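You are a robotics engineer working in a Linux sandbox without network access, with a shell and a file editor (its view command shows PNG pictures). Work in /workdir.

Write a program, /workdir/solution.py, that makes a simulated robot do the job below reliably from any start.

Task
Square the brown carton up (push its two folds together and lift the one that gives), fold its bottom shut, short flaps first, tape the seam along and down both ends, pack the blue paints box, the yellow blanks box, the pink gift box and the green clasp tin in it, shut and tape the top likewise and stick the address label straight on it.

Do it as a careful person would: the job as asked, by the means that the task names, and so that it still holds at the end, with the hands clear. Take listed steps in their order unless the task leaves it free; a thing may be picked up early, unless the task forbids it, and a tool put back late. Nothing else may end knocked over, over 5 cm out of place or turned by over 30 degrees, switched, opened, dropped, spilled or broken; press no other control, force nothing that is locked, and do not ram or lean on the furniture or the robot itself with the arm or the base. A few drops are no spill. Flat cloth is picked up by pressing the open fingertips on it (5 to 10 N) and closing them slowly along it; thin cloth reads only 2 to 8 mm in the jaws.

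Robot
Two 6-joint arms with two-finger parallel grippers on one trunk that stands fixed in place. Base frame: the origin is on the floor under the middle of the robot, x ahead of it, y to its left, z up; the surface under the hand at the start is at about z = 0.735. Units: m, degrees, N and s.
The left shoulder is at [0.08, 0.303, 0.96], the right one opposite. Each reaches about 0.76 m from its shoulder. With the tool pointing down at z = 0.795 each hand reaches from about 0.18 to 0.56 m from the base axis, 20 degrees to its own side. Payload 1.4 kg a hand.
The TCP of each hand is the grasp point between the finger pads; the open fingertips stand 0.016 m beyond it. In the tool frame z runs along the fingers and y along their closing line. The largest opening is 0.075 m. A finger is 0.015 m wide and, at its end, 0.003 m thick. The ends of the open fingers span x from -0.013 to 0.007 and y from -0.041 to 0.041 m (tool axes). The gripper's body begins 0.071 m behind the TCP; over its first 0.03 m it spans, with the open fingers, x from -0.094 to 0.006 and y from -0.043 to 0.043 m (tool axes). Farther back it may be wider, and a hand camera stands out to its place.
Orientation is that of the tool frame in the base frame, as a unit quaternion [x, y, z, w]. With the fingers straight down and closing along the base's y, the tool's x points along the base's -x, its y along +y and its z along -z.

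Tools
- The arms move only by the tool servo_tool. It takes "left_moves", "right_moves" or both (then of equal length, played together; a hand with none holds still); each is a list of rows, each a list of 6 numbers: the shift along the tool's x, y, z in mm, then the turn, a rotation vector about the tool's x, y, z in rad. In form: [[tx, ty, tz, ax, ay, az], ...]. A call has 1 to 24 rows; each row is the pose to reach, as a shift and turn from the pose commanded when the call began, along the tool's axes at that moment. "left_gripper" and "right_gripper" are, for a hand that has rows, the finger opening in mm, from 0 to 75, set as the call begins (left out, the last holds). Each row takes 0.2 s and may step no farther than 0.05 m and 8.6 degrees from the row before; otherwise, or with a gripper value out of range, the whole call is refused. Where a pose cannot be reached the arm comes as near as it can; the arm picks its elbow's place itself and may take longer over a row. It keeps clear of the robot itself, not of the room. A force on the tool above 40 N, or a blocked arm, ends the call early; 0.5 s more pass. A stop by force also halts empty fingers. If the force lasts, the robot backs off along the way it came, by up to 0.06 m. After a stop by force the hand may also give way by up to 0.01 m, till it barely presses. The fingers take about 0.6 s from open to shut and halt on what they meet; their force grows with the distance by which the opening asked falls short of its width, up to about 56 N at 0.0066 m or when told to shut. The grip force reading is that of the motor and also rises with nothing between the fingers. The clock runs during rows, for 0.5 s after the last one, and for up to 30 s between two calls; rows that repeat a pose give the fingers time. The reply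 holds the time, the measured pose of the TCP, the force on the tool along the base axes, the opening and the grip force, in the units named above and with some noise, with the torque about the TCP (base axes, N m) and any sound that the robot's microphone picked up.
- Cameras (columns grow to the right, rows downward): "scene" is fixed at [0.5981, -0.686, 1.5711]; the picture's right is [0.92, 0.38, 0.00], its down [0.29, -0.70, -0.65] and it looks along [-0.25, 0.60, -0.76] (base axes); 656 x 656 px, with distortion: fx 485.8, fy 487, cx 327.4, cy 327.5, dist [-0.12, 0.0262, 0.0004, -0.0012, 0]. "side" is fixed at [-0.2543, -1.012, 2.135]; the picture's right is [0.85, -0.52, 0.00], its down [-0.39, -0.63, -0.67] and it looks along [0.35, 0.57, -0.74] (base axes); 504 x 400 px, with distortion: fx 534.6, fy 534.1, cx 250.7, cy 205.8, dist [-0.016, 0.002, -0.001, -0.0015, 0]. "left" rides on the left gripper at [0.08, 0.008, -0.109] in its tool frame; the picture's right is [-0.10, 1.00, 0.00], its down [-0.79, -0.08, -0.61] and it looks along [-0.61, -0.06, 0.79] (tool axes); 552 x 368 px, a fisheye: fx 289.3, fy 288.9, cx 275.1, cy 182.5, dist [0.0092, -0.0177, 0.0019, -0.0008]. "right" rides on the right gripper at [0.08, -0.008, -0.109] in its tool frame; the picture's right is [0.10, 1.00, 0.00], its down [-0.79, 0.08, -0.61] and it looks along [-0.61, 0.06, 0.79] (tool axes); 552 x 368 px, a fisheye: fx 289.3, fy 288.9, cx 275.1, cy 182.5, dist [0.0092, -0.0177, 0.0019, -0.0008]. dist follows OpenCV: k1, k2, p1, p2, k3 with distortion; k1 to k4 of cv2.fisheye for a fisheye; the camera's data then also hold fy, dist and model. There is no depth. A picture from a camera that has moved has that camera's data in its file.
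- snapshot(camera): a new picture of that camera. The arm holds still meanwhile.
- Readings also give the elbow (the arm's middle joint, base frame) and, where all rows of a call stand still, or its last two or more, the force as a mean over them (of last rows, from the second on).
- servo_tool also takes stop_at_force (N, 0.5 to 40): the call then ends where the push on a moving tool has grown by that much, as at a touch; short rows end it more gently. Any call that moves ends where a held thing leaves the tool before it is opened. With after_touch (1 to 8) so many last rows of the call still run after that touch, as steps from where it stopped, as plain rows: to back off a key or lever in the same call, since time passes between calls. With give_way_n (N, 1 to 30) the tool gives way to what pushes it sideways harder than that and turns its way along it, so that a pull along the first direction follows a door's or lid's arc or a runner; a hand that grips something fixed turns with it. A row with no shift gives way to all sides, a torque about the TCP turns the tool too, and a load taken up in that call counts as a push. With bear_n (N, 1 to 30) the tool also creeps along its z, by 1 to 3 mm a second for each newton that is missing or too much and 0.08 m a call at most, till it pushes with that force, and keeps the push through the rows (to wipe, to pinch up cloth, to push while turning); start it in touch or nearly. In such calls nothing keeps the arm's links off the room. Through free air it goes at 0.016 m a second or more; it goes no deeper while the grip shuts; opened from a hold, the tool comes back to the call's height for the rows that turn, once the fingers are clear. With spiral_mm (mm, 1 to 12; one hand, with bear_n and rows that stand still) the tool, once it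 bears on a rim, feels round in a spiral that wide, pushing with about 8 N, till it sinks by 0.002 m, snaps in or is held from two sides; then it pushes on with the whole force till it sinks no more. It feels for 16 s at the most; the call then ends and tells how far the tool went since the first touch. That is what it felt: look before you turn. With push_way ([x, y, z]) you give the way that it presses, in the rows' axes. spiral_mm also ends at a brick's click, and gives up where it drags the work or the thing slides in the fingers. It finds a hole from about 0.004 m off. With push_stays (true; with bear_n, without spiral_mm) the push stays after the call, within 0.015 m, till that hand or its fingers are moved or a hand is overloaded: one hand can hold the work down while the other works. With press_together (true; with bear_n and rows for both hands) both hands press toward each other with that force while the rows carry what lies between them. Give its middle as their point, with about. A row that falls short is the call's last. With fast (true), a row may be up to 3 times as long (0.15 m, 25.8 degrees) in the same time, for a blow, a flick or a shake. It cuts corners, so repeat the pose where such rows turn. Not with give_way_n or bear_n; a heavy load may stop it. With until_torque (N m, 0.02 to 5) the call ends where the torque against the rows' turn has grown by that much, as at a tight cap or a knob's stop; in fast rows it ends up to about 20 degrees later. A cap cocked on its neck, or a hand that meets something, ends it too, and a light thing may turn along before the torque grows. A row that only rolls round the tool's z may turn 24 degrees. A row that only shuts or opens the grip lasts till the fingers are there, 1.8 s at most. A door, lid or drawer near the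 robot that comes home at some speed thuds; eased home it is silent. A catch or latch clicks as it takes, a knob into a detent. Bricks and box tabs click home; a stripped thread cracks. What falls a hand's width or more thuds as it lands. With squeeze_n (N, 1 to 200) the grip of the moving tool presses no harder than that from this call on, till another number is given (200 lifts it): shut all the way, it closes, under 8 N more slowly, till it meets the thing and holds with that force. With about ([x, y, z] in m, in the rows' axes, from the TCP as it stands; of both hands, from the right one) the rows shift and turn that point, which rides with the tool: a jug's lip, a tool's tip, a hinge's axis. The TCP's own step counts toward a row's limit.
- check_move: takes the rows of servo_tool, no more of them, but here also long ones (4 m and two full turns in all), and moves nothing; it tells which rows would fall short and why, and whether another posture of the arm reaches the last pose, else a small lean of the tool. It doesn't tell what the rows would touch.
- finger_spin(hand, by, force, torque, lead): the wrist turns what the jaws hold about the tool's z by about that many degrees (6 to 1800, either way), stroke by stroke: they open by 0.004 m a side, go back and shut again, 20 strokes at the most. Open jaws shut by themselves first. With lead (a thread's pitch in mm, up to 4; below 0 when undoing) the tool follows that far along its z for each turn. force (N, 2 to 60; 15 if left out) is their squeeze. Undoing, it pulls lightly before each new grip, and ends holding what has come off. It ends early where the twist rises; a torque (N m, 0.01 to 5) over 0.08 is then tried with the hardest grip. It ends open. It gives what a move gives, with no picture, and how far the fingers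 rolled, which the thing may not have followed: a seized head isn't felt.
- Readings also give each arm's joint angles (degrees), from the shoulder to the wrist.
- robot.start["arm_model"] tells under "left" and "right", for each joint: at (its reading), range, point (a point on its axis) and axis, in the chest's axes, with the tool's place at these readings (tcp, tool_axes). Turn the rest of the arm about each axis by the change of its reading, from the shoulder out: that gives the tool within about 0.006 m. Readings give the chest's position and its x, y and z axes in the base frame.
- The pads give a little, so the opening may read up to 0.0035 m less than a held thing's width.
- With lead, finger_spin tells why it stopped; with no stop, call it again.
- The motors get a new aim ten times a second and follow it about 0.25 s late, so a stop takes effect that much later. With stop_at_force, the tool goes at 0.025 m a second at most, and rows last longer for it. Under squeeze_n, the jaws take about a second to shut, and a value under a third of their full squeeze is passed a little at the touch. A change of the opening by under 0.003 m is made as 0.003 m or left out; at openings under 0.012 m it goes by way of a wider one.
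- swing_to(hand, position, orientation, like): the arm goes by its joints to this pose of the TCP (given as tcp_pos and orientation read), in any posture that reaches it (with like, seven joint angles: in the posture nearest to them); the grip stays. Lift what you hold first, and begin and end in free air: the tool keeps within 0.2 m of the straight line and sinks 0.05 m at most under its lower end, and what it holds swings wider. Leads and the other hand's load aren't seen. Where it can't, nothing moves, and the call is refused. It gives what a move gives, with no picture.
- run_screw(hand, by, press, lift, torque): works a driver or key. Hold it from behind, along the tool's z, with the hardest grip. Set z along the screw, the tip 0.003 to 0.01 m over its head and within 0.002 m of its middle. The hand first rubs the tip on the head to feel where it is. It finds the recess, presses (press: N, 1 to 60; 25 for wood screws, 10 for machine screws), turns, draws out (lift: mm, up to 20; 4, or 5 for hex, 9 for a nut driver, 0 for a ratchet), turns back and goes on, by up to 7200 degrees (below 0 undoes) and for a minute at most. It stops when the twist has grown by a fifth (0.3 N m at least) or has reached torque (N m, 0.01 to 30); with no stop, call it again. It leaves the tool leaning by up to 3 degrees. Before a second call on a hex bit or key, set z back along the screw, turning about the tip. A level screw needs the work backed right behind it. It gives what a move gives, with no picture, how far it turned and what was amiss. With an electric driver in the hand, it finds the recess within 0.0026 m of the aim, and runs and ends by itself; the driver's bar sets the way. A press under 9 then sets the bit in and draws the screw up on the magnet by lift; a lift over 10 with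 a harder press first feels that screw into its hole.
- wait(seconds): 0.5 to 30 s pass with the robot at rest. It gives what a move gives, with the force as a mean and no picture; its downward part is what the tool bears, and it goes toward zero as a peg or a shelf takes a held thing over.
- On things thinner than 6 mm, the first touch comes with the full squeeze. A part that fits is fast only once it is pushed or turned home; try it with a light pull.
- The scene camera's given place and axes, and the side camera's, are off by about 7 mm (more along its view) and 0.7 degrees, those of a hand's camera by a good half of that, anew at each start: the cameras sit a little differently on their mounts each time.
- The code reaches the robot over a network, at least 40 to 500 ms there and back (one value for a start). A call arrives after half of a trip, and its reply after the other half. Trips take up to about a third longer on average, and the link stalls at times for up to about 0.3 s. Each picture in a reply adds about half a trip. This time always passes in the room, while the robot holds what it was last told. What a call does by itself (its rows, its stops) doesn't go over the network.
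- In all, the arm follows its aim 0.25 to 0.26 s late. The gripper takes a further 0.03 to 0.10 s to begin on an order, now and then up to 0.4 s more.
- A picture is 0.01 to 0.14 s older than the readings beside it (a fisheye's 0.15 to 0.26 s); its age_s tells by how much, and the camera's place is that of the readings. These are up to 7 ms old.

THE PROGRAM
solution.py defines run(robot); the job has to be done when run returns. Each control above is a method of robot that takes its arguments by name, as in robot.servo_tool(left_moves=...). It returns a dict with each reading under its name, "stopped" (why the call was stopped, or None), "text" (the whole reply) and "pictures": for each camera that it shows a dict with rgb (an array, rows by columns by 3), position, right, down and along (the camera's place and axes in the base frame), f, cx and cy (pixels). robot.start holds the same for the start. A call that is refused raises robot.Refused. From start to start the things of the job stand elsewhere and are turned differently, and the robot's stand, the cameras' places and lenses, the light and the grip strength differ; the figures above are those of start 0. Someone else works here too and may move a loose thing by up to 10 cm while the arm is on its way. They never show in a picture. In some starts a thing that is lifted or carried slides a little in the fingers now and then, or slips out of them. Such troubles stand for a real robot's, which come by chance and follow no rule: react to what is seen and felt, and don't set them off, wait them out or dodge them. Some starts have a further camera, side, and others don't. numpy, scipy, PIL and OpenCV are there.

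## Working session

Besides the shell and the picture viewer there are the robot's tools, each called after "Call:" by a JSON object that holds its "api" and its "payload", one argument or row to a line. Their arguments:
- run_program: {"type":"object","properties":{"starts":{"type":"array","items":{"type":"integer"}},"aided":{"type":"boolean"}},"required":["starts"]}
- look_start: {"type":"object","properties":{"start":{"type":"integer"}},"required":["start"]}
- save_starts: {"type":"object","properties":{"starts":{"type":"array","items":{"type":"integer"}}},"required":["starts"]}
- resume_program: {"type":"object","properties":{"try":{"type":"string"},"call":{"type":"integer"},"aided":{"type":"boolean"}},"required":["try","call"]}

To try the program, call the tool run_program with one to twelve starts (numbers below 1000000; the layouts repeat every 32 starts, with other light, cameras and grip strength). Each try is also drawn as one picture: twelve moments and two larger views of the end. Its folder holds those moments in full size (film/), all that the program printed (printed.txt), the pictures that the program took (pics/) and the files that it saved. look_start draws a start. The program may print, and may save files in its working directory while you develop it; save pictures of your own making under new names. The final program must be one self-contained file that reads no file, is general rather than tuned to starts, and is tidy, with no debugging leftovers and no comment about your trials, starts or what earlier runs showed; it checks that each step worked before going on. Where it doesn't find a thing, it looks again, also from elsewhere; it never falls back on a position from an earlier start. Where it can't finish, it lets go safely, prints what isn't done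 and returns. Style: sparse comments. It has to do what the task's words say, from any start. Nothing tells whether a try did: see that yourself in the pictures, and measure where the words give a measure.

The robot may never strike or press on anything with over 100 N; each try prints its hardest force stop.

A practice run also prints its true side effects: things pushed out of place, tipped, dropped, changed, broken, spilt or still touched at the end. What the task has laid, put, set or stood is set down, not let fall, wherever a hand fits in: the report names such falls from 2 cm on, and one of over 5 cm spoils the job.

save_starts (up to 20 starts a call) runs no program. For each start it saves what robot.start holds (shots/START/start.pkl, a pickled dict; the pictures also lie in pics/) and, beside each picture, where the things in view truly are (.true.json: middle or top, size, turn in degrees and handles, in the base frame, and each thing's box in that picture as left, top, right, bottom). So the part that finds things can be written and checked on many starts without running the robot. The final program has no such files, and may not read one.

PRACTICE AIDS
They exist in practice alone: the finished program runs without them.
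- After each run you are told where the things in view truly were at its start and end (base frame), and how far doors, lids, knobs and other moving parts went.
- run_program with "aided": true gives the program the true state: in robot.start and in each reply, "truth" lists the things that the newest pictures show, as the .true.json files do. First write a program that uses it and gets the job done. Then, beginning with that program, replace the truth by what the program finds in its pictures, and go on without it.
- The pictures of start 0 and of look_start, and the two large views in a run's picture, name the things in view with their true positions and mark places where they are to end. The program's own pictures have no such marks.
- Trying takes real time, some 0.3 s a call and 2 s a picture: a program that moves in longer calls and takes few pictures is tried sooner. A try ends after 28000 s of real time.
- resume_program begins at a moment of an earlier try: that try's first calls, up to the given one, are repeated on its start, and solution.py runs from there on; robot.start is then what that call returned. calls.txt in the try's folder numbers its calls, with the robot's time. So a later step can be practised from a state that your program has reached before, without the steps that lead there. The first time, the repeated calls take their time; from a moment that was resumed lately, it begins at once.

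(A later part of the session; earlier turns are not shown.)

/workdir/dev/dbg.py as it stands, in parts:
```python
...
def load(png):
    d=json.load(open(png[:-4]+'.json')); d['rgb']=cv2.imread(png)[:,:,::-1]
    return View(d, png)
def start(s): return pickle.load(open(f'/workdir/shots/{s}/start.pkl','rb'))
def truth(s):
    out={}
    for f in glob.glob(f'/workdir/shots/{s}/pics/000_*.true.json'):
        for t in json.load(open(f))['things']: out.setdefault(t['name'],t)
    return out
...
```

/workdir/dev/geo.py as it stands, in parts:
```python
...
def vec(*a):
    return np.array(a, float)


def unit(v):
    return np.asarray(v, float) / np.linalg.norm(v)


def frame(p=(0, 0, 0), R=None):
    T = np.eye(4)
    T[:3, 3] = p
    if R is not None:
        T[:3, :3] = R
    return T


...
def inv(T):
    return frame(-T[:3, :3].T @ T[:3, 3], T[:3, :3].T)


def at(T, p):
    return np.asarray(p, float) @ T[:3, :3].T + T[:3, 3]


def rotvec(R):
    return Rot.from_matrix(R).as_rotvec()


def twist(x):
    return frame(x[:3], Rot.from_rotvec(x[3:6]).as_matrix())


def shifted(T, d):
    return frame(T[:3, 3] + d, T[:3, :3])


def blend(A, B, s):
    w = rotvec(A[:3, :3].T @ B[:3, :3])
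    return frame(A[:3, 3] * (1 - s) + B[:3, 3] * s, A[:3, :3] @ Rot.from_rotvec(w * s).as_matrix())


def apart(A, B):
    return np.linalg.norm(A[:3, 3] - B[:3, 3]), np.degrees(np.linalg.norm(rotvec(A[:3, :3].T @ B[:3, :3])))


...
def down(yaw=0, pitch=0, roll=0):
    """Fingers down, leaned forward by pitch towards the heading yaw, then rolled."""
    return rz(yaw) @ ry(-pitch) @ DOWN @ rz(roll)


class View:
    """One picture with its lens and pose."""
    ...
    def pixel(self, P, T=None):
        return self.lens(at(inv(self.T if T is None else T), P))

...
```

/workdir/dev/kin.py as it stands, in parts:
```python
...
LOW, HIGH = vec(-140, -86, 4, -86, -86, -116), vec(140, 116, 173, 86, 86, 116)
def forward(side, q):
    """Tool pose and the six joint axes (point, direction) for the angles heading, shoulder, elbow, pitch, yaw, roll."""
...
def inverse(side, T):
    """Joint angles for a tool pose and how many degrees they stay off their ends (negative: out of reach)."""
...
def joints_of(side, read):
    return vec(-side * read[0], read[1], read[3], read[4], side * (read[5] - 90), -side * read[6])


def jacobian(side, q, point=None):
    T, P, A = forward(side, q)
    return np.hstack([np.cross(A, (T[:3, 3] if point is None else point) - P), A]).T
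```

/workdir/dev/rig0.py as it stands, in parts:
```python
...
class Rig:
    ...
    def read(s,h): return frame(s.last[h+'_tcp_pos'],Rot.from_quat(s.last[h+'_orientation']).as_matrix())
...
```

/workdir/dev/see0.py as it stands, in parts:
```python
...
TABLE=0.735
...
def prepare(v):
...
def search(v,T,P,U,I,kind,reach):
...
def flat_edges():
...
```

View /workdir/v/a.png

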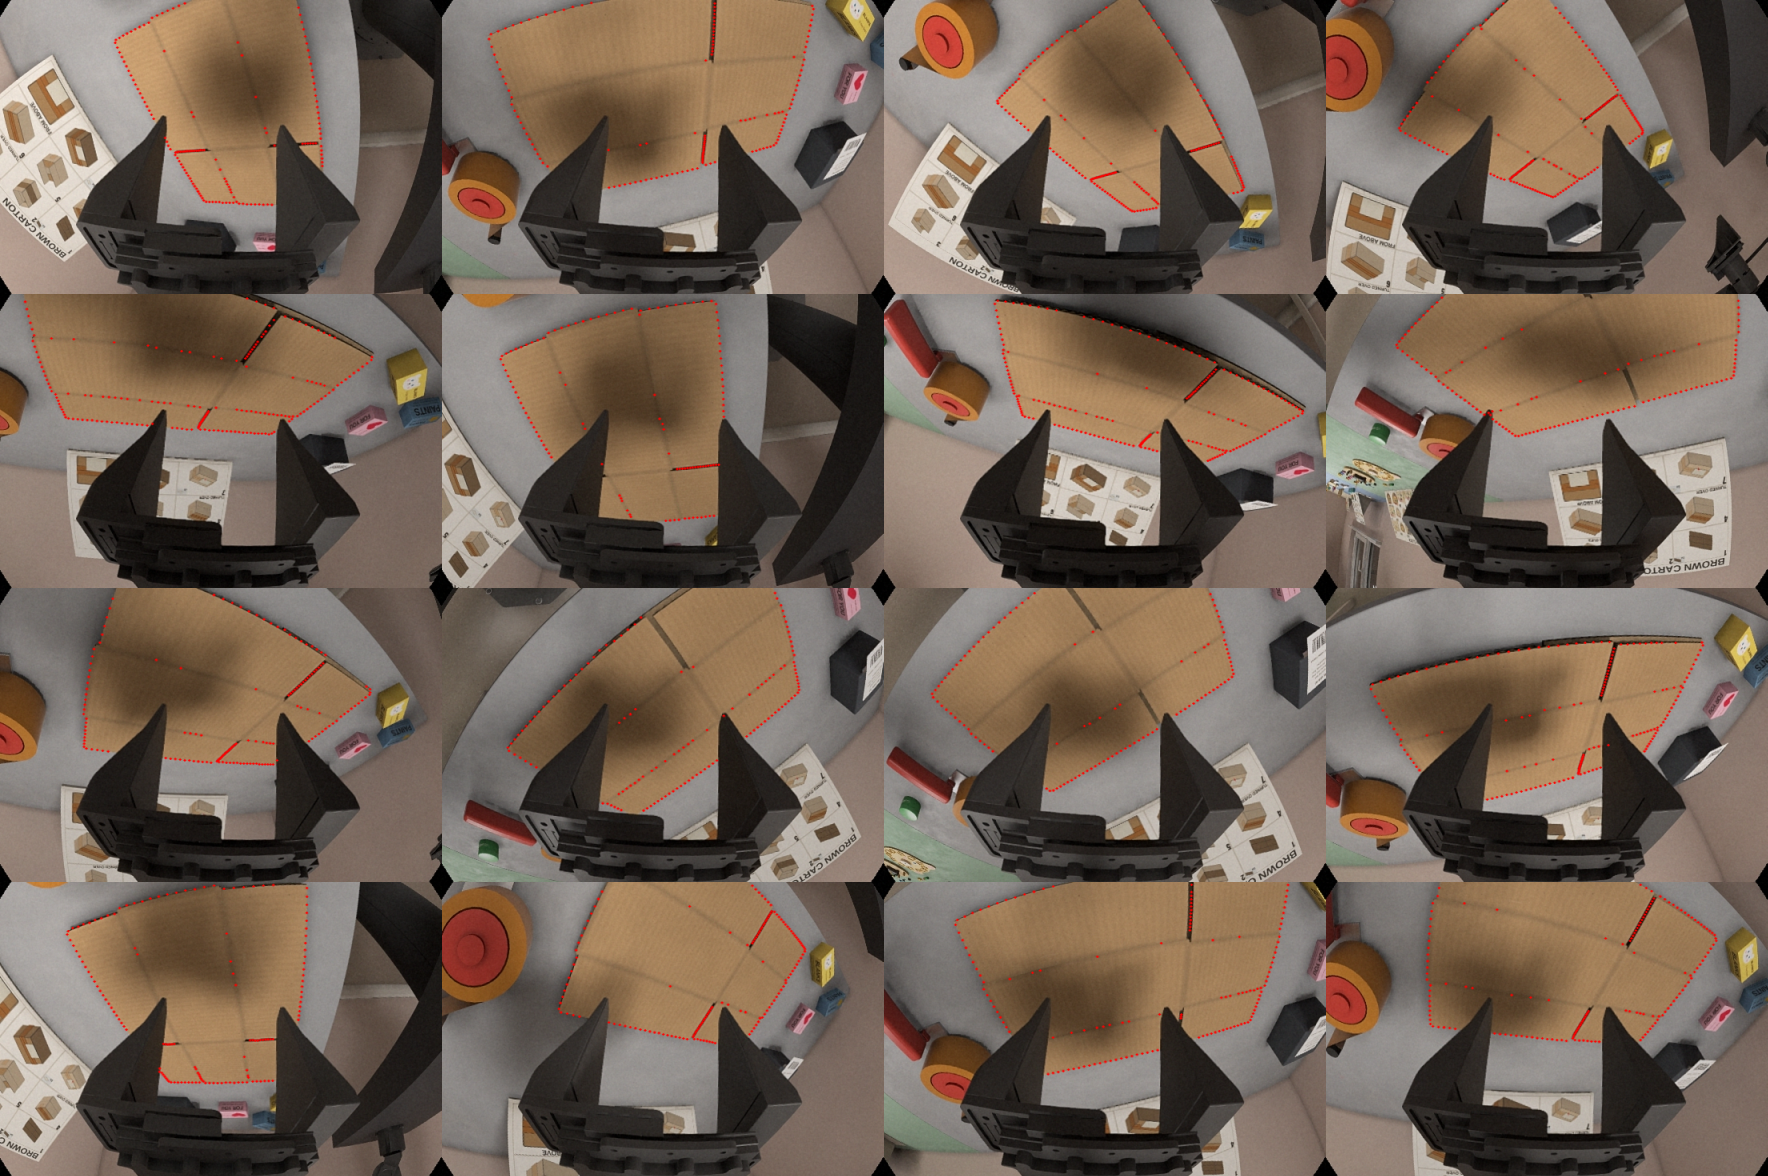

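```bash
cd /workdir; cat > /tmp/t2.py <<'E'
import sys,time; sys.path.insert(0,'/workdir/dev')
from dbg import *; from see0 import *; from kin import *
np.set_printoptions(precision=2,suppress=True,linewidth=200)
data=pickle.load(open('/tmp/cal.pkl','rb'))
def grav(side,q):
    T,P,A=forward(side,q)
    ms=[(1.5,(P[1]+P[2])/2,1),(1.0,(P[2]+P[3])/2,2),(0.45,(P[3]+P[4])/2,3),(0.35,P[4],4),(0.7,at(T,(-.044,0,-.1)),5)]
    tau=np.zeros(6)
    for m,c,k in ms:
        for j in range(k+1): tau[j]+=A[j]@np.cross(c-P[j],(0,0,-9.81*m))
    return tau
for mode in ('off','off+mount','off+mount+back','off+mount+back+grav','off+mount+back+grav+base'):
  print(mode)
  for s in data:
    for h in ('left','right'):
        D=[d for d in data[s] if d['h']==h]; side=1 if h=='left' else -1
        for d in D: d['g']=grav(side,d['q']); d['W']=np.linalg.cholesky(np.linalg.inv(np.linalg.inv(d['J'].T@d['J'])*0.5**2+np.diag([.0003]*3+[.001]*3)**2)).T
        use=np.r_[np.ones(6),np.ones(6)*('mount' in mode),np.ones(6)*('back' in mode),np.ones(6)*('grav' in mode),np.ones(6)*('base' in mode)]
        def errs(x):
            x=x*use; out=[]
            for d in D:
                q=d['q']+x[:6]-x[12:18]*np.clip((d['qc']-d['q'])/vec(.15,.5,.5,.7,.7,1),-1,1)+x[18:24]*d['g']
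                B=frame((0.06,0.3*side,0.96)); 
                T=B@twist(x[24:30]*np.r_[[.001]*3,[.01745]*3])@inv(B)@forward(side,q)[0]@d['M']@twist(x[6:12]*np.r_[[.001]*3,[.01745]*3]); E=inv(d['T'])@T
                out.append(np.r_[E[:3,3],rotvec(E[:3,:3])])
            return np.array(out)
        sg=np.r_[[3]*6,[4]*3,[.5]*3,[1]*6,[1]*6,[3]*3,[.5]*3]
        f=lambda x:np.r_[np.concatenate([d['W']@e for d,e in zip(D,errs(x))]),x/sg]
        r=least_squares(f,np.zeros(30),loss='soft_l1'); e=errs(r.x); x=r.x
        print(s,h[0],round(r.cost),e.std(0)[:3]*1000,np.degrees(e.std(0)[3:]), *([x[i:i+6] for i in range(0,30,6) if use[i]] if 'grav' in mode else []))
E
time python3 /tmp/t2.py
```

```text
off
10 l 533 [2.46 2.12 1.6 ] [0.88 0.83 0.73]
10 r 860 [4.95 3.99 2.68] [1.1 1.3 1.1]
13 l 1306 [6.18 2.68 4.  ] [1.65 1.71 1.88]
13 r 963 [6.02 3.72 2.4 ] [1.06 1.6  1.24]
23 l 535 [6.2  2.33 2.04] [0.45 0.41 0.35]
23 r 488 [5.2  2.74 1.95] [0.66 0.65 0.47]
off+mount
10 l 494 [2.38 2.19 1.84] [0.83 0.76 0.78]
10 r 819 [5.32 3.72 1.78] [1.19 1.24 1.19]
13 l 1076 [5.06 3.18 2.84] [1.6  1.42 2.08]
13 r 790 [4.74 3.76 2.52] [1.13 1.49 1.28]
23 l 188 [2.3  1.54 1.28] [0.42 0.44 0.32]
23 r 349 [3.38 2.63 2.06] [0.66 0.65 0.47]
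off+mount+back
10 l 287 [1.95 2.46 1.7 ] [0.47 0.41 0.39]
10 r 492 [4.83 2.96 1.62] [0.7  0.73 0.56]
13 l 611 [3.58 3.19 2.35] [0.95 0.71 0.95]
13 r 410 [3.68 2.57 2.55] [0.7  0.78 0.63]
23 l 124 [2.04 1.65 0.97] [0.26 0.32 0.22]
23 r 236 [2.92 2.43 2.18] [0.49 0.5  0.28]
off+mount+back+grav
10 l 269 [1.87 2.6  1.76] [0.53 0.31 0.4 ] [ 0.35  0.46 -2.74 -0.87  0.51 -3.83] [ 0.67  0.56  0.38 -0.01  0.26  0.19] [-0.02  0.09 -0.07  0.53  0.28  0.85] [-0.   -0.05  0.74 -0.17  2.09  0.  ]
10 r 389 [3.86 3.15 1.52] [0.57 0.71 0.45] [-1.75  2.38  8.14  2.28 -0.61  2.78] [-0.81  1.81 -2.59  0.18  0.09  0.82] [0.05 0.09 0.01 0.38 0.35 1.21] [ 0.   -0.06 -1.9   3.79 -0.27  0.  ]
13 l 567 [3.3  3.24 2.41] [1.04 0.5  0.93] [ 0.33 -0.72  0.5  -0.61  0.35 -1.13] [ 7.19  4.91 -3.29  0.35  0.32  0.63] [ 0.14  0.11 -0.17  0.38  0.31  2.38] [0.   0.01 0.01 4.07 3.92 0.  ]
13 r 337 [3.22 2.85 2.52] [0.47 0.75 0.6 ] [-0.66  0.76  7.89  0.3  -1.04  1.28] [  4.45   2.4  -11.86   0.75   0.12   0.04] [0.16 0.17 0.44 0.9  0.53 1.53] [ 0.   -0.06 -1.59  2.77 -0.37  0.  ]
23 l 121 [1.97 1.66 0.98] [0.26 0.31 0.22] [-0.49  0.04  0.75 -1.52  1.74 -0.71] [ 0.7   3.72  6.56 -0.5   0.22  0.28] [ 0.12  0.19  0.06 -0.01  0.15  0.38] [-0.    0.   -0.02  0.76  0.28  0.  ]
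23 r 197 [2.62 2.6  2.11] [0.38 0.46 0.29] [-0.79  0.89  2.63  2.23 -0.58 -0.27] [ 4.38 -1.08  7.02 -0.4  -0.14 -0.17] [ 0.16 -0.08 -0.02  0.21  0.23  0.55] [-0.   -0.06 -0.66  1.92  0.58  0.  ]
off+mount+back+grav+base
10 l 230 [2.37 1.6  1.51] [0.4  0.31 0.4 ] [-0.54  2.55 -3.56 -1.19  0.39 -4.53] [-0.82  0.67  0.37  0.14  0.41  0.2 ] [ 0.01  0.14 -0.04  0.47  0.36  0.88] [-0.   -0.05  0.88  0.18  3.7  -0.  ] [ 3.44  7.    1.22 -0.93 -1.55 -0.02]
10 r 295 [1.54 1.27 1.11] [0.46 0.62 0.48] [0.02 1.94 7.43 1.4  0.45 4.75] [-1.83 -1.64 -1.27 -0.13  0.12  0.81] [0.01 0.21 0.19 0.6  0.46 1.16] [ 0.   -0.02 -1.12  2.26  2.95  0.  ] [16.58 -2.78  8.15 -0.06 -1.81 -0.  ]
13 l 513 [4.03 2.65 1.7 ] [0.94 0.66 0.91] [-1.55  2.68 -4.54 -2.21  0.72 -2.36] [ 3.4   5.39 -6.89  0.15  0.56  0.41] [ 0.3   0.3  -0.07  0.4   0.59  2.3 ] [-0.   -0.05  1.23  2.99  3.53 -0.  ] [ 9.94 11.43  7.13 -1.15 -1.47 -0.04]
13 r 300 [2.76 2.33 2.51] [0.5  0.68 0.62] [ 0.12  3.55  6.24 -1.11 -0.27  2.23] [ 3.61 -0.23 -8.73  0.67  0.17  0.16] [0.09 0.23 0.22 0.63 0.53 1.53] [ 0.   -0.07 -1.06  2.09  2.42  0.  ] [ 4.02 -4.24 13.38  0.48 -1.96  0.01]
23 l 98 [1.99 1.01 0.91] [0.22 0.29 0.19] [-0.57  1.14 -0.05 -1.22  1.51 -0.65] [ 0.15  3.6   8.3  -0.34  0.3   0.12] [ 0.13  0.14  0.01 -0.07  0.19  0.44] [-0.    0.   -0.02  1.27  1.08  0.  ] [-2.27  2.77 -1.05 -0.28 -0.93 -0.02]
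23 r 138 [2.16 1.62 2.09] [0.37 0.36 0.22] [0.22 0.4  2.59 2.02 0.19 0.87] [ 4.49 -0.09  4.4  -0.46 -0.22 -0.09] [0.14 0.08 0.13 0.29 0.26 0.53] [ 0.    0.02 -0.4   1.1   0.95  0.  ] [ 9.59 -2.31 -1.7  -0.16 -1.31  0.  ]
real	0m42.648s
user	0m42.784s
sys	0m0.048s
```

```bash
cd /workdir; cat > /tmp/t2.py <<'E'
import sys,time; sys.path.insert(0,'/workdir/dev')
from dbg import *; from see0 import *; from kin import *
np.set_printoptions(precision=2,suppress=True,linewidth=220)
data=pickle.load(open('/tmp/cal.pkl','rb'))
def grav(side,q):
    T,P,A=forward(side,q)
    ms=[(1.5,(P[1]+P[2])/2,1),(1.0,(P[2]+P[3])/2,2),(0.45,(P[3]+P[4])/2,3),(0.35,P[4],4),(0.7,at(T,(-.044,0,-.1)),5)]
    tau=np.zeros(6)
    for m,c,k in ms:
        for j in range(k+1): tau[j]+=A[j]@np.cross(c-P[j],(0,0,-9.81*m))
    return tau
def cols(d,side):
    T,P,A=forward(side,d['q']); Tc=T@d['M']; R=Tc[:3,:3]; B=np.zeros((6,6)); B[:3,:3]=R.T; B[3:,3:]=R.T
    J=B@jacobian(side,d['q'],Tc[:3,3])*np.pi/180; g=grav(side,d['q']); q=np.radians(d['q'])
    lin=lambda v:B@np.r_[v,0,0,0]*1e-3
    base=np.array([lin(e) for e in np.eye(3)]+[B@np.r_[np.cross(e,Tc[:3,3]-P[0]),e]*np.pi/180 for e in np.eye(3)]).T
    fr=np.clip((d['qc']-d['q'])/vec(.15,.5,.5,.7,.7,1),-1,1)
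    tilt=np.array([B@np.r_[np.cross(e,Tc[:3,3]-P[j]),e]*np.pi/180 for j in range(1,6) for e in np.linalg.svd(A[j][None])[2][1:]]).T
    return dict(off=(J,3),mount=(np.diag([1e-3]*3+[.01745]*3),vec(3,3,3,.3,.3,.3)),back=(-J*fr,1),grav=(J*g,vec(1,.1,.1,.5,.5,1)),gsign=(J*np.tanh(g/.15),.7),
      scale=(J*(q-np.radians(vec(0,20,90,50,0,0))),1.5),sin=(np.hstack([J*np.sin(q),J*np.cos(q)]),1),sin2=(np.hstack([J*np.sin(2*q),J*np.cos(2*q)]),.5),base=(base,vec(5,5,5,.7,.7,.7)),
      link=(np.array([lin(unit(P[k+1]-P[k])) for k in range(4)]).T,3))
sets=[]
for s in data:
    for h in ('left','right'):
        D=[d for d in data[s] if d['h']==h]; side=1 if h=='left' else -1
        for d in D:
            d['c']=cols(d,side); E=inv(forward(side,d['q'])[0]@d['M'])@d['T']; d['e']=np.r_[E[:3,3],rotvec(E[:3,:3])]
            d['S']=np.linalg.inv(d['J'].T@d['J'])*0.6**2+np.diag([.0005]*3+[.002]*3)**2+d['c']['off'][0]@np.diag(vec(.05,.05,.05,.2,.2,.4)**2)@d['c']['off'][0].T
        sets.append((s,h,D))
from scipy.linalg import block_diag
def ev(mode,show=False):
    tot=[];loo=[]
    for s,h,D in sets:
        A=np.vstack([np.hstack([d['c'][m][0]*d['c'][m][1] for m in mode]) for d in D]); e=np.concatenate([d['e'] for d in D]); K=A@A.T+block_diag(*[d['S'] for d in D])
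        Ki=np.linalg.inv(K); tot.append(.5*e@Ki@e+.5*np.linalg.slogdet(K)[1]); a=Ki@e
        for i,d in enumerate(D):
            r=np.linalg.solve(Ki[6*i:6*i+6,6*i:6*i+6],a[6*i:6*i+6]); t=inv(d['M'])[:3,3]
            loo.append((np.linalg.norm(r[:3]+np.cross(r[3:],t))*1000,np.degrees(np.linalg.norm(r[3:]))))
        if show:
            x=A.T@a; k=0; o=[]
            for m in mode: n=D[0]['c'][m][0].shape[1]; o.append(f"{m}{x[k:k+n]*D[0]['c'][m][1]}"); k+=n
            print(s,h[0],*o)
    print(mode,np.round(np.sum(tot)),'LOO tcp mm/deg',np.median(loo,0),np.percentile(loo,90,axis=0))
b=['off','mount','back']
ev(b)
for m in ('grav','gsign','scale','sin','sin2','base','link'): ev(b+[m])
for m in ('grav','gsign','sin','sin2','base','link'): ev(b+['scale',m])
ev(b+['scale','gsign','grav'],True)
E
time python3 /tmp/t2.py
```

```text
['off', 'mount', 'back'] -1861.0 LOO tcp mm/deg [3.88 0.9 ] [7.64 2.2 ]
['off', 'mount', 'back', 'grav'] -1916.0 LOO tcp mm/deg [3.61 0.89] [7.3  2.06]
['off', 'mount', 'back', 'gsign'] -1938.0 LOO tcp mm/deg [3.57 0.9 ] [7.36 1.97]
['off', 'mount', 'back', 'scale'] -2034.0 LOO tcp mm/deg [3.39 0.95] [6.77 1.9 ]
['off', 'mount', 'back', 'sin'] -2046.0 LOO tcp mm/deg [3.49 0.93] [7.02 1.91]
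['off', 'mount', 'back', 'sin2'] -2070.0 LOO tcp mm/deg [3.48 0.94] [6.97 1.86]
['off', 'mount', 'back', 'base'] -2260.0 LOO tcp mm/deg [2.86 0.86] [6.3  1.97]
['off', 'mount', 'back', 'link'] -1993.0 LOO tcp mm/deg [3.63 0.93] [7.06 2.19]
['off', 'mount', 'back', 'scale', 'grav'] -2039.0 LOO tcp mm/deg [3.46 0.96] [6.66 1.92]
['off', 'mount', 'back', 'scale', 'gsign'] -2085.0 LOO tcp mm/deg [3.3  0.91] [7.   1.83]
['off', 'mount', 'back', 'scale', 'sin'] -2035.0 LOO tcp mm/deg [3.46 0.98] [6.96 1.9 ]
['off', 'mount', 'back', 'scale', 'sin2'] -2058.0 LOO tcp mm/deg [3.55 0.95] [6.97 1.8 ]
['off', 'mount', 'back', 'scale', 'base'] -2321.0 LOO tcp mm/deg [2.87 0.87] [5.53 1.75]
['off', 'mount', 'back', 'scale', 'link'] -2088.0 LOO tcp mm/deg [3.39 0.93] [6.68 1.85]
10 l off[ 0.87 -0.07  0.9  -0.48  0.52 -3.67] mount[ 0.14 -2.44  3.88  0.03  0.25  0.13] back[0.2  0.26 0.22 0.39 0.45 0.9 ] scale[ 0.98  1.29  0.4  -0.44  1.04 -0.01] gsign[ 0.   -0.    0.05  0.45  0.71  0.  ] grav[ 0.   -0.07 -0.08 -0.27 -0.02  0.  ]
10 r off[-0.65  1.21 -1.94  4.73 -0.54  3.33] mount[-3.05  1.25 -3.59  0.19  0.37  0.59] back[0.3  0.21 0.28 0.65 0.73 1.14] scale[-1.31  0.81  2.09 -1.98  0.5  -0.41] gsign[ 0.    0.07 -0.11 -1.38  0.46  0.  ] grav[ 0.    0.06  0.04 -0.3  -0.09  0.  ]
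13 l off[ 0.57 -0.64  0.19 -0.42  0.49 -0.47] mount[ 5.61  2.72 -4.08  0.12  0.46  0.25] back[0.58 0.46 0.37 0.45 0.84 2.14] scale[ 0.47  0.87  0.41 -1.72  2.68 -0.66] gsign[ 0.   -0.04  0.01  1.35  1.71  0.  ] grav[ 0.   -0.   -0.   -0.46 -0.06  0.  ]
13 r off[-0.55 -0.96 -0.42  2.58 -1.08  1.48] mount[ 3.32 -1.04 -7.38  0.71  0.22  0.15] back[0.34 0.26 0.37 0.77 0.7  1.44] scale[ 0.08  0.54  0.95 -2.09  0.56 -0.3 ] gsign[ 0.   -0.05 -0.02 -0.43  0.52 -0.  ] grav[ 0.    0.08 -0.05 -0.51 -0.09 -0.  ]
23 l off[ 0.06  0.11  1.   -1.13  1.75 -0.59] mount[-0.21  1.77  9.16 -0.4   0.28  0.24] back[0.32 0.19 0.07 0.12 0.29 0.51] scale[ 0.96  0.78 -0.19 -0.4   1.11  0.08] gsign[ 0.    0.01  0.05  0.24  0.41 -0.  ] grav[ 0.   -0.08 -0.07 -0.06 -0.04 -0.  ]
23 r off[-0.14  0.4  -0.97  2.88 -0.54 -0.12] mount[ 3.57 -1.71  5.74 -0.37 -0.1  -0.09] back[0.29 0.09 0.11 0.2  0.42 0.46] scale[-0.83  0.03  1.01 -0.36  0.33 -0.35] gsign[ 0.    0.02 -0.05 -0.08  0.3   0.  ] grav[ 0.    0.04 -0.03  0.01 -0.04  0.  ]
['off', 'mount', 'back', 'scale', 'gsign', 'grav'] -2087.0 LOO tcp mm/deg [3.31 0.92] [6.98 1.83]
real	0m0.743s
user	0m0.723s
sys	0m0.113s
```

```bash
cd /workdir; cat > /tmp/t3.py <<'E'
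exec(open('/tmp/t2.py').read().split("b=['off'")[0])
import see0
from scipy.linalg import block_diag
C=frame((0.423,0.049,TABLE))
P0,U,I,K=flat_edges()
grp=np.cumsum(np.r_[0,(np.linalg.norm(np.diff(P0,axis=0),axis=1)>0.0095)|(np.abs(np.diff(U,axis=0)).sum(1)>.01)|(np.diff(K)!=0)]); G=grp.max()+1
P=at(C,P0)
views={}
for s in data:
    L=pickle.load(open(f'runs/004_start{s}/log.pkl','rb')); st=L['start']; L=L['log']
    k=0
    qprev={h:joints_of(1 if h=='left' else -1,st[h+'_joint angles']) for h in ('left','right')}
    cprev={h:frame(st[h+'_tcp_pos'],Rot.from_quat(st[h+'_orientation']).as_matrix()) for h in ('left','right')}
    hist={h:[] for h in cprev}
    for e in L:
        if e['name']=='servo_tool':
            for h in cprev:
                if h+'_moves' in e['args']:
                    for r in e['args'][h+'_moves']: hist[h].append(inverse(1 if h=='left' else -1,cprev[h]@twist(np.r_[np.array(r[:3])/1000,r[3:]]))[0])
                    cprev[h]=e['cmd'][h]
        if e['name']!='snapshot' or e['args']['camera']=='scene': continue
        h=e['args']['camera']; v=prepare(View(e['reply']['pictures'][h])); d=data[s][k]; k+=1
        hit,n,ok=search(v,d['T'],P,U,I,K,3)
        f=lambda T,Q:((v.pixel(Q,T)-hit)*n).sum(1)
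        r0=f(d['T'],P); ok&=np.abs(r0)<1.5
        Jp=np.array([(f(d['T']@twist(e_*1e-5),P)-r0)/1e-5 for e_ in np.eye(6)]).T
        a=(f(d['T'],P+I*1e-5)-r0)/1e-2; b=(f(d['T'],P+vec(0,0,1e-5))-r0)/1e-2
        Js=np.hstack([(grp[:,None]==np.arange(G))*a[:,None],(grp[:,None]==np.arange(G))*b[:,None]])
        d.update(r0=r0[ok],Jp=Jp[ok],Js=Js[ok],hist=np.array(hist[h]))
def playstate(H,dead,b):
    m=H[0].copy(); l=m.copy()
    for q in H: m=np.clip(m,q-dead,q+dead); l=np.clip(l,m-b,m+b)
    return (m-l)/b
def solve(mode,shape=True):
    N=np.eye(2*G)/1.5**2; y=np.zeros(2*G); keep=[]
    for s,h,D in sets:
        A=np.vstack([np.hstack([d['c'][m][0]*d['c'][m][1] for m in mode]) for d in D])
        Kp=A@A.T+block_diag(*[np.diag([.0003]*3+[.001]*3)**2+d['c']['off'][0]@np.diag(vec(.05,.05,.05,.2,.2,.4)**2)@d['c']['off'][0].T for d in D])
        Jp=block_diag(*[d['Jp'] for d in D]); r=np.concatenate([d['r0']-d['Jp']@d['e'] for d in D]); Js=np.vstack([d['Js'] for d in D])
        w=1/0.5**2; H=np.linalg.inv(np.linalg.inv(Kp)+w*Jp.T@Jp); Wi=lambda X:w*X-w*w*Jp@(H@(Jp.T@X))
        N+=Js.T@Wi(Js); y-=Js.T@Wi(r)
    x=np.linalg.solve(N,y)
    for g in range(G): print(g,P0[grp==g].mean(0)*1000,I[grp==g][0],K[grp==g][0],'in %.2f z %.2f'%(x[g],x[G+g]))
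    for s,h,D in sets:
        for d in D: d['e']=d['e']-np.linalg.lstsq(d['Jp'],d['r0']+d['Js']@x,rcond=None)[0]
solve(['off','mount','back','gsign','grav','base'])
for s,h,D in sets:
    for d in D:
        J=d['c']['off'][0]; d['c']['play']=(-J*playstate(d['hist'],vec(.3,1.4,1.1,1.8,1.6,2.2),vec(.3,.3,.3,.6,.7,1.2)),1)
b=['off','mount']
ev(b+['back']);ev(b+['play']);b+=['play']
for m in ('back','grav','gsign','scale','sin','sin2','base','link'): ev(b+[m])
ev(b+['base','gsign','scale'],True)
pickle.dump(sets,open('/tmp/sets.pkl','wb'))
E
time python3 /tmp/t3.py
```

```text
0 [-127.   -75.    12.8] [1. 0. 0.] 0 in 0.24 z 0.95
1 [-123.   110.     9.9] [1. 0. 0.] 0 in -0.45 z 1.55
2 [ -89.  -182.    12.8] [0. 1. 0.] 0 in -0.12 z 0.09
3 [-87.   182.     7.12] [ 0. -1.  0.] 0 in 0.31 z -0.27
4 [-89.   35.   12.8] [0. 1. 0.] 1 in -0.44 z 0.21
5 [-51.  -75.   12.8] [1. 0. 0.] 2 in -0.53 z 0.82
6 [-47.  110.    9.9] [1. 0. 0.] 2 in -0.15 z 0.80
7 [127.  -75.   12.8] [-1.  0.  0.] 0 in 1.53 z 1.08
8 [123.  110.    9.9] [-1.  0.  0.] 0 in 1.00 z 0.92
9 [  89.  -182.    12.8] [0. 1. 0.] 0 in -0.78 z 0.11
10 [ 87.   182.     7.12] [ 0. -1.  0.] 0 in -0.09 z -1.00
11 [89.  35.  12.8] [0. 1. 0.] 1 in -0.60 z -0.15
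12 [ 51.  -75.   12.8] [1. 0. 0.] 2 in -0.77 z 0.90
13 [ 47.  110.    9.9] [1. 0. 0.] 2 in -0.97 z 0.81
14 [  -0.  -185.    12.8] [0. 1. 0.] 0 in -1.34 z -0.63
15 [  0. 185.   7.] [ 0. -1.  0.] 0 in -0.63 z -1.43
['off', 'mount', 'back'] -1948.0 LOO tcp mm/deg [3.7  0.91] [7.65 2.09]
['off', 'mount', 'play'] -2046.0 LOO tcp mm/deg [3.33 0.83] [7.18 1.94]
['off', 'mount', 'play', 'back'] -2101.0 LOO tcp mm/deg [3.47 0.9 ] [8.05 1.88]
['off', 'mount', 'play', 'grav'] -2102.0 LOO tcp mm/deg [3.35 0.79] [6.39 1.87]
['off', 'mount', 'play', 'gsign'] -2085.0 LOO tcp mm/deg [3.52 0.86] [6.68 1.84]
['off', 'mount', 'play', 'scale'] -2179.0 LOO tcp mm/deg [2.94 0.8 ] [5.9  1.82]
['off', 'mount', 'play', 'sin'] -2195.0 LOO tcp mm/deg [3.15 0.86] [6.15 1.79]
['off', 'mount', 'play', 'sin2'] -2215.0 LOO tcp mm/deg [3.23 0.88] [6.73 1.74]
['off', 'mount', 'play', 'base'] -2427.0 LOO tcp mm/deg [2.47 0.8 ] [5.88 1.74]
['off', 'mount', 'play', 'link'] -2185.0 LOO tcp mm/deg [3.08 0.81] [6.74 1.9 ]
10 l off[-0.12  1.52 -0.79 -0.7   0.47 -4.26] mount[-2.13 -1.17  3.98  0.1   0.11  0.05] play[ 0.17  0.14 -0.    0.59  0.47  0.75] base[-2.46  8.01  2.02 -0.19 -0.75 -0.01] gsign[ 0.    0.08 -0.04  0.35  0.33 -0.  ] scale[ 0.09 -0.24  0.32  0.41 -0.1  -0.49]
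10 r off[-0.13  0.96  0.41  4.45  0.28  5.23] mount[-1.78 -1.24 -0.95 -0.14  0.43  0.53] play[0.2  0.17 0.1  0.56 0.6  1.17] base[15.06 -5.31  2.05 -0.5  -1.36 -0.01] gsign[ 0.    0.05  0.02 -1.6   0.3   0.  ] scale[ 0.13  0.34  0.07 -3.02 -0.27 -0.12]
13 l off[-0.45  1.94 -0.61 -0.95  0.74 -1.27] mount[ 2.01  3.17 -2.63  0.23  0.14  0.07] play[0.55 0.33 0.11 1.1  0.81 2.  ] base[-0.73  8.63  4.18 -0.69 -1.3  -0.02] gsign[ 0.    0.11 -0.03  1.13  0.99  0.  ] scale[-0.19 -0.24  0.15 -0.02  0.41 -1.05]
13 r off[-0.23  0.13 -0.13  2.44 -0.07  2.48] mount[ 3.6  -2.91 -5.65  0.47  0.29  0.2 ] play[0.3  0.16 0.11 0.6  0.6  1.42] base[ 5.95 -4.05  4.08 -0.61 -1.19 -0.01] gsign[ 0.    0.01 -0.01 -0.7   0.36 -0.  ] scale[ 0.53  0.5  -0.07 -2.47 -0.1  -0.16]
23 l off[-0.21  0.75 -0.22 -0.94  1.68 -0.56] mount[-0.23  2.64  9.26 -0.34  0.09  0.06] play[0.22 0.18 0.06 0.22 0.28 0.39] base[-3.67  1.54 -1.25 -0.17 -0.78 -0.01] gsign[ 0.    0.04 -0.01  0.24  0.18 -0.  ] scale[ 0.23 -0.18 -0.14 -0.17  0.14 -0.28]
23 r off[ 0.08  0.34 -0.36  3.26  0.2   0.85] mount[ 4.21 -2.41  6.26 -0.61 -0.02 -0.08] play[ 0.22  0.03 -0.06  0.1   0.3   0.45] base[ 8.02 -2.75 -1.26 -0.5  -0.94  0.  ] gsign[ 0.    0.02 -0.02 -0.11  0.3   0.  ] scale[-0.18  0.02 -0.09 -1.07 -0.03 -0.11]
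['off', 'mount', 'play', 'base', 'gsign', 'scale'] -2506.0 LOO tcp mm/deg [2.59 0.71] [4.92 1.49]
real	0m1.634s
user	0m1.764s
sys	0m0.160s
```

```bash
cd /workdir; cat > /tmp/t4.py <<'E'
import sys; sys.path.insert(0,'/workdir/dev')
from dbg import *; from kin import *
np.set_printoptions(precision=2,suppress=True,linewidth=220)
for s in (10,13,23):
  L=pickle.load(open(f'runs/004_start{s}/log.pkl','rb'))['log']
  for h,side in (('left',1),('right',-1)):
    X=[];Y=[]
    for e in L:
        if e['name']=='servo_tool' and h+'_moves' in e['args']:
            r=e['last']; q=joints_of(side,r[h+'_joint angles']); qc=inverse(side,e['cmd'][h])[0]
            Y.append(jacobian(side,q).T@np.r_[r[h+'_ft_force'],r[h+'_moment']]); X.append(np.radians(qc-q))
    X=np.array(X);Y=np.array(Y)
    fit=np.array([np.polyfit(X[:,j],Y[:,j],1) for j in range(6)])
    print(s,h[0],'kp',-fit[:,0],'c',fit[:,1],'res',(Y-X*fit[:,0]-fit[:,1]).std(0), 'hi',np.degrees(np.percentile(X,85,axis=0)),'lo',np.degrees(np.percentile(X,15,axis=0)))
E
python3 /tmp/t4.py
```

```text
10 l kp [ 19.07 -20.4   72.88 -22.58   0.64   1.49] c [ 0.08  0.12 -0.22  0.03  0.01 -0.01] res [0.36 0.17 0.38 0.86 0.1  0.14] hi [0.33 1.67 0.88 2.73 1.74 2.26] lo [-0.35 -1.3  -1.67 -1.37 -1.52 -2.45]
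10 r kp [ 22.78 -15.38  68.97 -26.     0.05   2.18] c [ 0.07  0.14 -0.01  0.26  0.03  0.01] res [0.27 0.44 0.43 0.57 0.11 0.14] hi [0.23 1.36 0.97 1.81 1.35 2.15] lo [-0.41 -1.39 -1.42 -1.32 -1.68 -1.93]
13 l kp [ 30.37 -21.16  69.82 -22.61  -0.83   1.31] c [ 0.1   0.17 -0.42 -0.17  0.01 -0.02] res [0.3  0.3  0.35 0.77 0.11 0.14] hi [0.38 1.55 0.81 3.26 1.63 2.3 ] lo [-0.46 -1.4  -1.89 -1.36 -1.57 -2.25]
13 r kp [ 16.62 -10.1   68.85 -30.86   0.09   1.86] c [-0.02  0.13 -0.28  0.2  -0.01  0.01] res [0.26 0.43 0.38 0.46 0.11 0.13] hi [0.36 1.47 0.54 1.84 1.59 2.31] lo [-0.64 -1.49 -1.54 -1.31 -1.69 -2.21]
23 l kp [ 23.25 -18.73  69.8  -21.65  -0.09   1.65] c [ 0.07  0.16 -0.23 -0.04  0.   -0.01] res [0.32 0.28 0.5  0.73 0.12 0.12] hi [0.23 1.59 0.83 3.2  1.88 2.12] lo [-0.36 -1.42 -1.64 -1.32 -1.76 -2.25]
23 r kp [ 17.   -16.51  66.77 -24.14   0.92   1.69] c [ 0.03  0.1  -0.36  0.21 -0.    0.01] res [0.26 0.32 0.56 0.57 0.08 0.12] hi [0.37 1.56 0.5  1.94 1.45 2.21] lo [-0.41 -1.24 -1.67 -1.39 -1.62 -2.06]
```

```bash
cd /workdir; cat > dev/rig.py <<'E'
from kin import *

TABLE = 0.735
DRAG = vec(0.3, 1.4, 1.15, 1.8, 1.6, 2.2)
SAG = vec(0, 0, -0.3, 0.45, 0, 0)
ERROR_MEAN = np.r_[np.zeros(6), 0.25, 0.15, 0.1, 0.5, 0.5, 1.0, np.zeros(2), np.zeros(5), np.zeros(6)]
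ERROR_SPREAD = np.r_[1.0, 1.5, 1.5, 3, 2, 4, 0.15, 0.12, 0.1, 0.35, 0.3, 0.6, 0.8, 0.5, 7, 6, 3, 0.5, 1.0, 4, 4, 4, 0.35, 0.35, 0.35]
MM_DEG = np.r_[[1e-3] * 3, [np.pi / 180] * 3]


class Failure(Exception):
    pass


class Arm:
    """An arm's commanded pose and a model of where its hand truly is.

    error holds joint offsets, backlash, wrist droop, the base's misplacement and the camera's.
    """

    def __init__(self, name, side, reading):
        self.name, self.side = name, side
        self.error = ERROR_MEAN.copy()
        self.way, self.trim = np.zeros(6), np.zeros(6)
        self.note(reading)
        self.sent = self.read
        self.aim = self.link(self.motor, self.way)

    def note(self, r):
        self.read = frame(r[self.name + '_tcp_pos'], Rot.from_quat(r[self.name + '_orientation']).as_matrix())
        self.motor = joints_of(self.side, r[self.name + '_joint angles'])
        self.width = r[self.name + '_grip_width']
        self.force = vec(*r[self.name + '_ft_force'])

    def droop(self, q, e):
        _, P, A = forward(self.side, q)
        heavy = at(forward(self.side, q)[0], (-0.044, 0, -0.11))
        load = np.cross(heavy - P[3:5], (0, 0, -1))
        return np.r_[0, 0, 0, e[12:14] * np.tanh((load * A[3:5]).sum(1) / 0.02), 0]

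    def stand(self, e):
        B = frame((0.06, 0.3 * self.side, 0.96))
        return B @ twist(np.r_[e[14:19], 0] * MM_DEG) @ inv(B)

    def link(self, motor, way, e=None):
        e = self.error if e is None else e
        return motor + e[:6] - e[6:12] * way + self.droop(motor, e)

    def hand(self, motor, way, e=None):
        e = self.error if e is None else e
        return self.stand(e) @ forward(self.side, self.link(motor, way, e))[0]

    @property
    def pose(self):
        return self.hand(self.motor, self.way)

    @property
    def goal(self):
        return self.stand(self.error) @ forward(self.side, self.aim)[0]

    def angles(self, T):
        return inverse(self.side, inv(self.stand(self.error)) @ T)[0]

    def room(self, T):
        q, room = inverse(self.side, inv(self.stand(self.error)) @ T)
        q = q - self.error[:6]
        return min(room + 3, (q - LOW - DRAG).min(), (HIGH - DRAG - q).min(), inverse(self.side, forward(self.side, q)[0])[1] + 3)

    def order(self, q, ease=1.0):
        """The pose to command so that the links come to q against friction and backlash."""
        self.way = np.clip(self.way + (q - self.aim) / 0.25, -1, 1)
        self.aim = q
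        e = self.error
        motor = q - e[:6] - self.droop(q - e[:6], e)
        motor += (e[6:12] + DRAG) * self.way * ease + SAG + self.trim
        return forward(self.side, np.clip(motor, LOW - 1, HIGH + 1))[0]


class Rig:
    def __init__(self, robot):
        self.robot = robot
        self.L, self.R = Arm('left', 1, robot.start), Arm('right', -1, robot.start)
        self.arms = (self.L, self.R)
        self.cameras = [c for c in ('scene', 'side') if c in robot.start['pictures']]

    def call(self, name, **args):
        r = getattr(self.robot, name)(**args)
        if 'left_tcp_pos' in r:
            for arm in self.arms:
                arm.note(r)
        return r

    def send(self, orders, **options):
        """Play commanded poses, given for each arm in lists of equal length."""
        rows = {arm: [] for arm in orders}
        for i in range(len(next(iter(orders.values())))):
            last = {arm: rows[arm][-1] if rows[arm] else arm.sent for arm in orders}
            n = 1 + int(max(np.max(np.divide(apart(last[arm], orders[arm][i]), (0.047, 8.2))) for arm in orders))
            for arm in orders:
                rows[arm] += [blend(last[arm], orders[arm][i], (k + 1) / n) for k in range(n)]
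        total = len(next(iter(rows.values())))
        size = int(np.ceil(total / np.ceil(total / 24)))
        for first in range(0, total, size):
            args = dict(options)
            for arm in rows:
                part = rows[arm][first:first + size]
                steps = [inv(arm.sent) @ T for T in part]
                args[arm.name + '_moves'] = [np.r_[S[:3, 3] * 1000, rotvec(S[:3, :3])].tolist() for S in steps]
                arm.sent = part[-1]
            r = self.call('servo_tool', **args)
            if r['stopped'] or 'out of reach' in r['text']:
                for arm in rows:
                    self.lost(arm, r)
                return False
        return True

    def lost(self, arm, r):
        arm.way = np.zeros(6)
        arm.sent, arm.aim = arm.read, arm.link(arm.motor, arm.way)

    def move(self, paths, step=0.03, swing=6.0, **options):
        """Take the hands through true poses along straight lines, in step with each other."""
        paths = {arm: np.reshape(path, (-1, 4, 4)) for arm, path in paths.items()}
        dense = {arm: [arm.goal] for arm in paths}
        for i in range(max(map(len, paths.values()))):
            ends = {arm: (dense[arm][-1], path[min(i, len(path) - 1)]) for arm, path in paths.items()}
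            n = 1 + int(max(np.max(np.divide(apart(*ends[arm]), (step, swing))) for arm in paths) - 1e-6)
            for arm in paths:
                dense[arm] += [blend(*ends[arm], (k + 1) / n) for k in range(n)]
        for arm in paths:
            if min(arm.room(T) for T in dense[arm][1:]) < min(-2.5, arm.room(dense[arm][0]) - 0.5):
                raise Failure(f'the {arm.name} hand cannot reach there')
        return self.send({arm: [arm.order(arm.angles(T)) for T in dense[arm][1:]] for arm in paths}, **options)

    def travel(self, goals, pace=7.0, **options):
        """Take the hands to true poses by their joints."""
        ends = {arm: (arm.aim, arm.angles(T)) for arm, T in goals.items()}
        n = 1 + int(max(np.max(np.abs(b - a) / vec(0.7, 0.7, 0.8, 1, 1, 1.1)) for a, b in ends.values()) / pace)
        return self.send({arm: [arm.order(a + (b - a) * (k + 1) / n) for k in range(n)] for arm, (a, b) in ends.items()}, **options)

    def settle(self, *arms, tolerance=0.0025, tries=3):
        """Nudge free hands until their readings agree with their goals."""
        for _ in range(tries):
            orders = {}
            for arm in arms:
                off, turned = apart(arm.pose, arm.goal)
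                if off > tolerance or turned > tolerance * 500:
                    miss = arm.aim - arm.link(arm.motor, arm.way)
                    miss *= np.abs(miss) > vec(0.12, 0.12, 0.15, 0.25, 0.3, 0.5)
                    ahead = miss * arm.way > 0
                    arm.way = np.where(miss == 0, arm.way, np.sign(miss))
                    arm.trim = np.where(ahead, arm.trim + miss, np.where(miss == 0, arm.trim, 0))
                    orders[arm] = [arm.order(arm.aim)]
            if not orders:
                break
            self.send(orders)
        for arm in arms:
            arm.trim = arm.trim * 0.5

    def grip(self, arm, mm, squeeze=200, rows=1):
        self.send({arm: [arm.sent] * rows}, **{arm.name + '_gripper': mm, 'squeeze_n': squeeze})
        return arm.width
E
cat > dev/harness.py <<'E'
import pickle, os, sys, time, traceback
import numpy as np
np.set_printoptions(precision=3,suppress=True,linewidth=200)
_log=None
def say(*a):
    global _log
    if _log is None: _log=open('log.txt','w')
    print(*a,file=_log,flush=True)
class Spy:
    """Counts calls, logs replies and keeps the newest truth."""
    def __init__(s,robot,n=0):
        s._r=robot; s.start=robot.start; s.Refused=robot.Refused; s.n=n; s.truth={}; s.log=[]; s._take(robot.start)
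    def _take(s,r):
        for t in r.get('truth') or []: s.truth[t['name']]=dict(t,n=s.n)
    def __getattr__(s,name):
        if name.startswith('__'): raise AttributeError(name)
        f=getattr(s._r,name)
        def g(**k):
            r=f(**k); s.n+=1; s._take(r); s.last=r
            s.log.append((s.n,name,{a:b for a,b in k.items() if not a.endswith('moves')},{a:b for a,b in r.items() if a!='pictures'}))
            extra=[l for l in r['text'].split('\n') if not l.startswith(('clock','left_','right_','chest','left joints','right joints'))]
            if name!='snapshot' and (extra or r.get('stopped')): say('  [%d]'%s.n,name,r.get('stopped'),extra)
            if name=='snapshot':
                import cv2
                os.makedirs('snaps',exist_ok=True); c=k['camera']; p=r['pictures'][c]
                pickle.dump((p,r.get('truth')),open(f'snaps/{s.n:04d}_{c}.pkl','wb')); cv2.imwrite(f'snaps/{s.n:04d}_{c}.png',p['rgb'][:,:,::-1])
            return r
        return g
    def __getstate__(s): return {}
    def __setstate__(s,d): pass
    def carton(s):
        o=[]
        for k,t in s.truth.items():
            if 'carton' in k and t['n']>=s.n-2:
                k=k.replace('brown carton','').strip()
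                if 'now' in t: o.append(''.join(w[0] for w in k.split())+('k' if k.startswith('back') else '')+'=%g'%t['now'])
                elif not k: o.append('C%s y%g t%g'%(t['centre'],t['yaw'],t['tilt']))
                else: o.append('in%s y%g'%(t['top'],t['yaw']))
        return ' '.join(sorted(o))
def keep(g,tag=''):
    os.makedirs('ck',exist_ok=True); pickle.dump(g,open(f'ck/{g.robot.n}.pkl','wb')); say(f'== checkpoint {g.robot.n} {tag}')
def again(robot,run,n):
    g=pickle.load(open(f'/workdir/runs/{run}/ck/{n}.pkl','rb')); g.robot=Spy(robot,n); return g
def guarded(f):
    def run(robot):
        t=time.time()
        try: f(robot)
        except Exception: say(traceback.format_exc()); print('EXC',traceback.format_exc()[-300:])
        say('real time',round(time.time()-t))
    return run
E
cat > /tmp/t5.py <<'E'
import sys; sys.path.insert(0,'/workdir/dev')
from dbg import *; from rig import *; from scipy.optimize import least_squares
np.set_printoptions(precision=2,suppress=True,linewidth=220)
src=open('/tmp/t3.py').read(); ns={}; exec(src[src.index('def playstate'):src.index('def solve')],{'np':np},ns)
sets=pickle.load(open('/tmp/sets.pkl','rb')); out={}
for s,h,D in sets:
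    arm=Arm(h,1 if h=='left' else -1,start(s))
    for d in D:
        d['w']=ns['playstate'](d['hist'],DRAG,vec(.3,.3,.3,.6,.7,1.2)); d['W']=np.linalg.cholesky(np.linalg.inv(d['S'])).T
        d['Tt']=forward(arm.side,d['q'])[0]@d['M']@twist(d['e'])
    def errs(e):
        E=[inv(d['Tt'])@arm.hand(d['q'],d['w'],e)@d['M']@twist(e[19:]*MM_DEG) for d in D]
        return np.array([np.r_[x[:3,3],rotvec(x[:3,:3])] for x in E])
    r=least_squares(lambda e:np.r_[np.concatenate([d['W']@x for d,x in zip(D,errs(e))]),(e-ERROR_MEAN)/ERROR_SPREAD],ERROR_MEAN,loss='soft_l1',max_nfev=15)
    print(s,h,r.x,errs(r.x).std(0)/MM_DEG); out[s,h]=r.x
pickle.dump(out,open('/workdir/dev/cal.pkl','wb'))
E
python3 /tmp/t5.py
cat > solution.py <<'E'
import sys; sys.path.insert(0,'/workdir/dev')
from rig import *; from harness import *
@guarded
def run(robot):
    g=Rig(Spy(robot)); L,R=g.arms; cal=pickle.load(open('/workdir/dev/cal.pkl','rb'))
    for a in g.arms: a.error=cal[10,a.name]; a.aim=a.link(a.motor,a.way)
    snap=lambda c:g.call('snapshot',camera=c)
    def rep(t,*arms):
        for a in arms: say(g.robot.n,t,a.name,'miss mm',((a.pose-a.goal)[:3,3]*1000).round(1),'dq',(a.link(a.motor,a.way)-a.aim).round(1),'F',a.force)
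    g.travel({R:frame((0.40,-0.05,0.88),down(0,0)),L:frame((0.40,0.2,0.92),down(-90,55))}); rep('a',L,R); g.settle(L,R); rep('a',L,R)
    snap('left')
    g.travel({R:frame((0.40,-0.05,0.88),down(90,0))},right_gripper=0); rep('b',R); g.settle(R); rep('b',R)
    snap('left'); snap('scene'); snap('right')
    TL=frame((0.423,0.25,0.755),down(-90,30)); TR=frame((0.423,-0.165,0.752),down(90,30))
    g.travel({L:shifted(TL,(0,0,0.08)),R:shifted(TR,(0,0,0.08))},left_gripper=0)
    g.move({L:TL,R:TR},step=0.015); rep('c',L,R); g.settle(L,R); rep('c',L,R)
    snap('scene'); snap('left'); snap('right'); keep(g)
E
```

```text
10 left [-0.16  0.82 -0.64 -0.25  0.52 -4.17  0.13  0.17  0.05  0.58  0.48  1.02  0.48  0.31 -0.74  6.78 -2.46 -0.1  -0.63 -2.15 -0.47  2.25  0.09  0.04  0.01] [1.88 0.7  0.92 0.28 0.36 0.41]
10 right [ 0.02  1.3   0.84  2.44  0.53  5.21  0.21  0.18  0.07  0.59  0.58  1.31  0.8   0.35 16.36 -5.21  2.03 -0.4  -1.39 -1.81 -0.32 -2.61 -0.29  0.31  0.45] [1.85 0.56 1.39 0.56 0.67 0.58]
13 left [-0.31  1.28 -0.37 -0.8   0.56 -0.98  0.55  0.32  0.11  1.    0.8   2.53  1.49  0.69  0.77  7.19  2.16 -0.36 -1.09  2.46  3.53 -3.53  0.19  0.13  0.06] [2.62 1.21 1.33 0.64 0.57 0.88]
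13 right [ 0.4   1.02 -0.23  0.94 -0.25  2.68  0.27  0.17  0.08  0.63  0.6   1.51  1.03  0.21  6.69 -5.93  2.91 -0.28 -1.13  3.89 -0.33 -9.11  0.28  0.19  0.1 ] [2.63 2.06 1.98 0.57 0.69 0.58]
23 left [-0.43  0.85 -0.64 -0.64  1.64 -0.59  0.17  0.19  0.08  0.25  0.3   0.55  0.34  0.14 -4.14  2.49 -1.74 -0.06 -0.77 -0.25  2.54  9.62 -0.43  0.04  0.02] [1.45 0.62 0.58 0.14 0.28 0.22]
23 right [ 0.3   0.68 -0.04  2.44  0.06  1.06  0.2   0.13  0.03  0.25  0.31  0.51  0.38  0.18  9.56 -4.29  0.1  -0.34 -0.82  4.59 -1.22  5.15 -0.71 -0.11 -0.13] [1.89 1.35 1.8  0.38 0.32 0.21]
```

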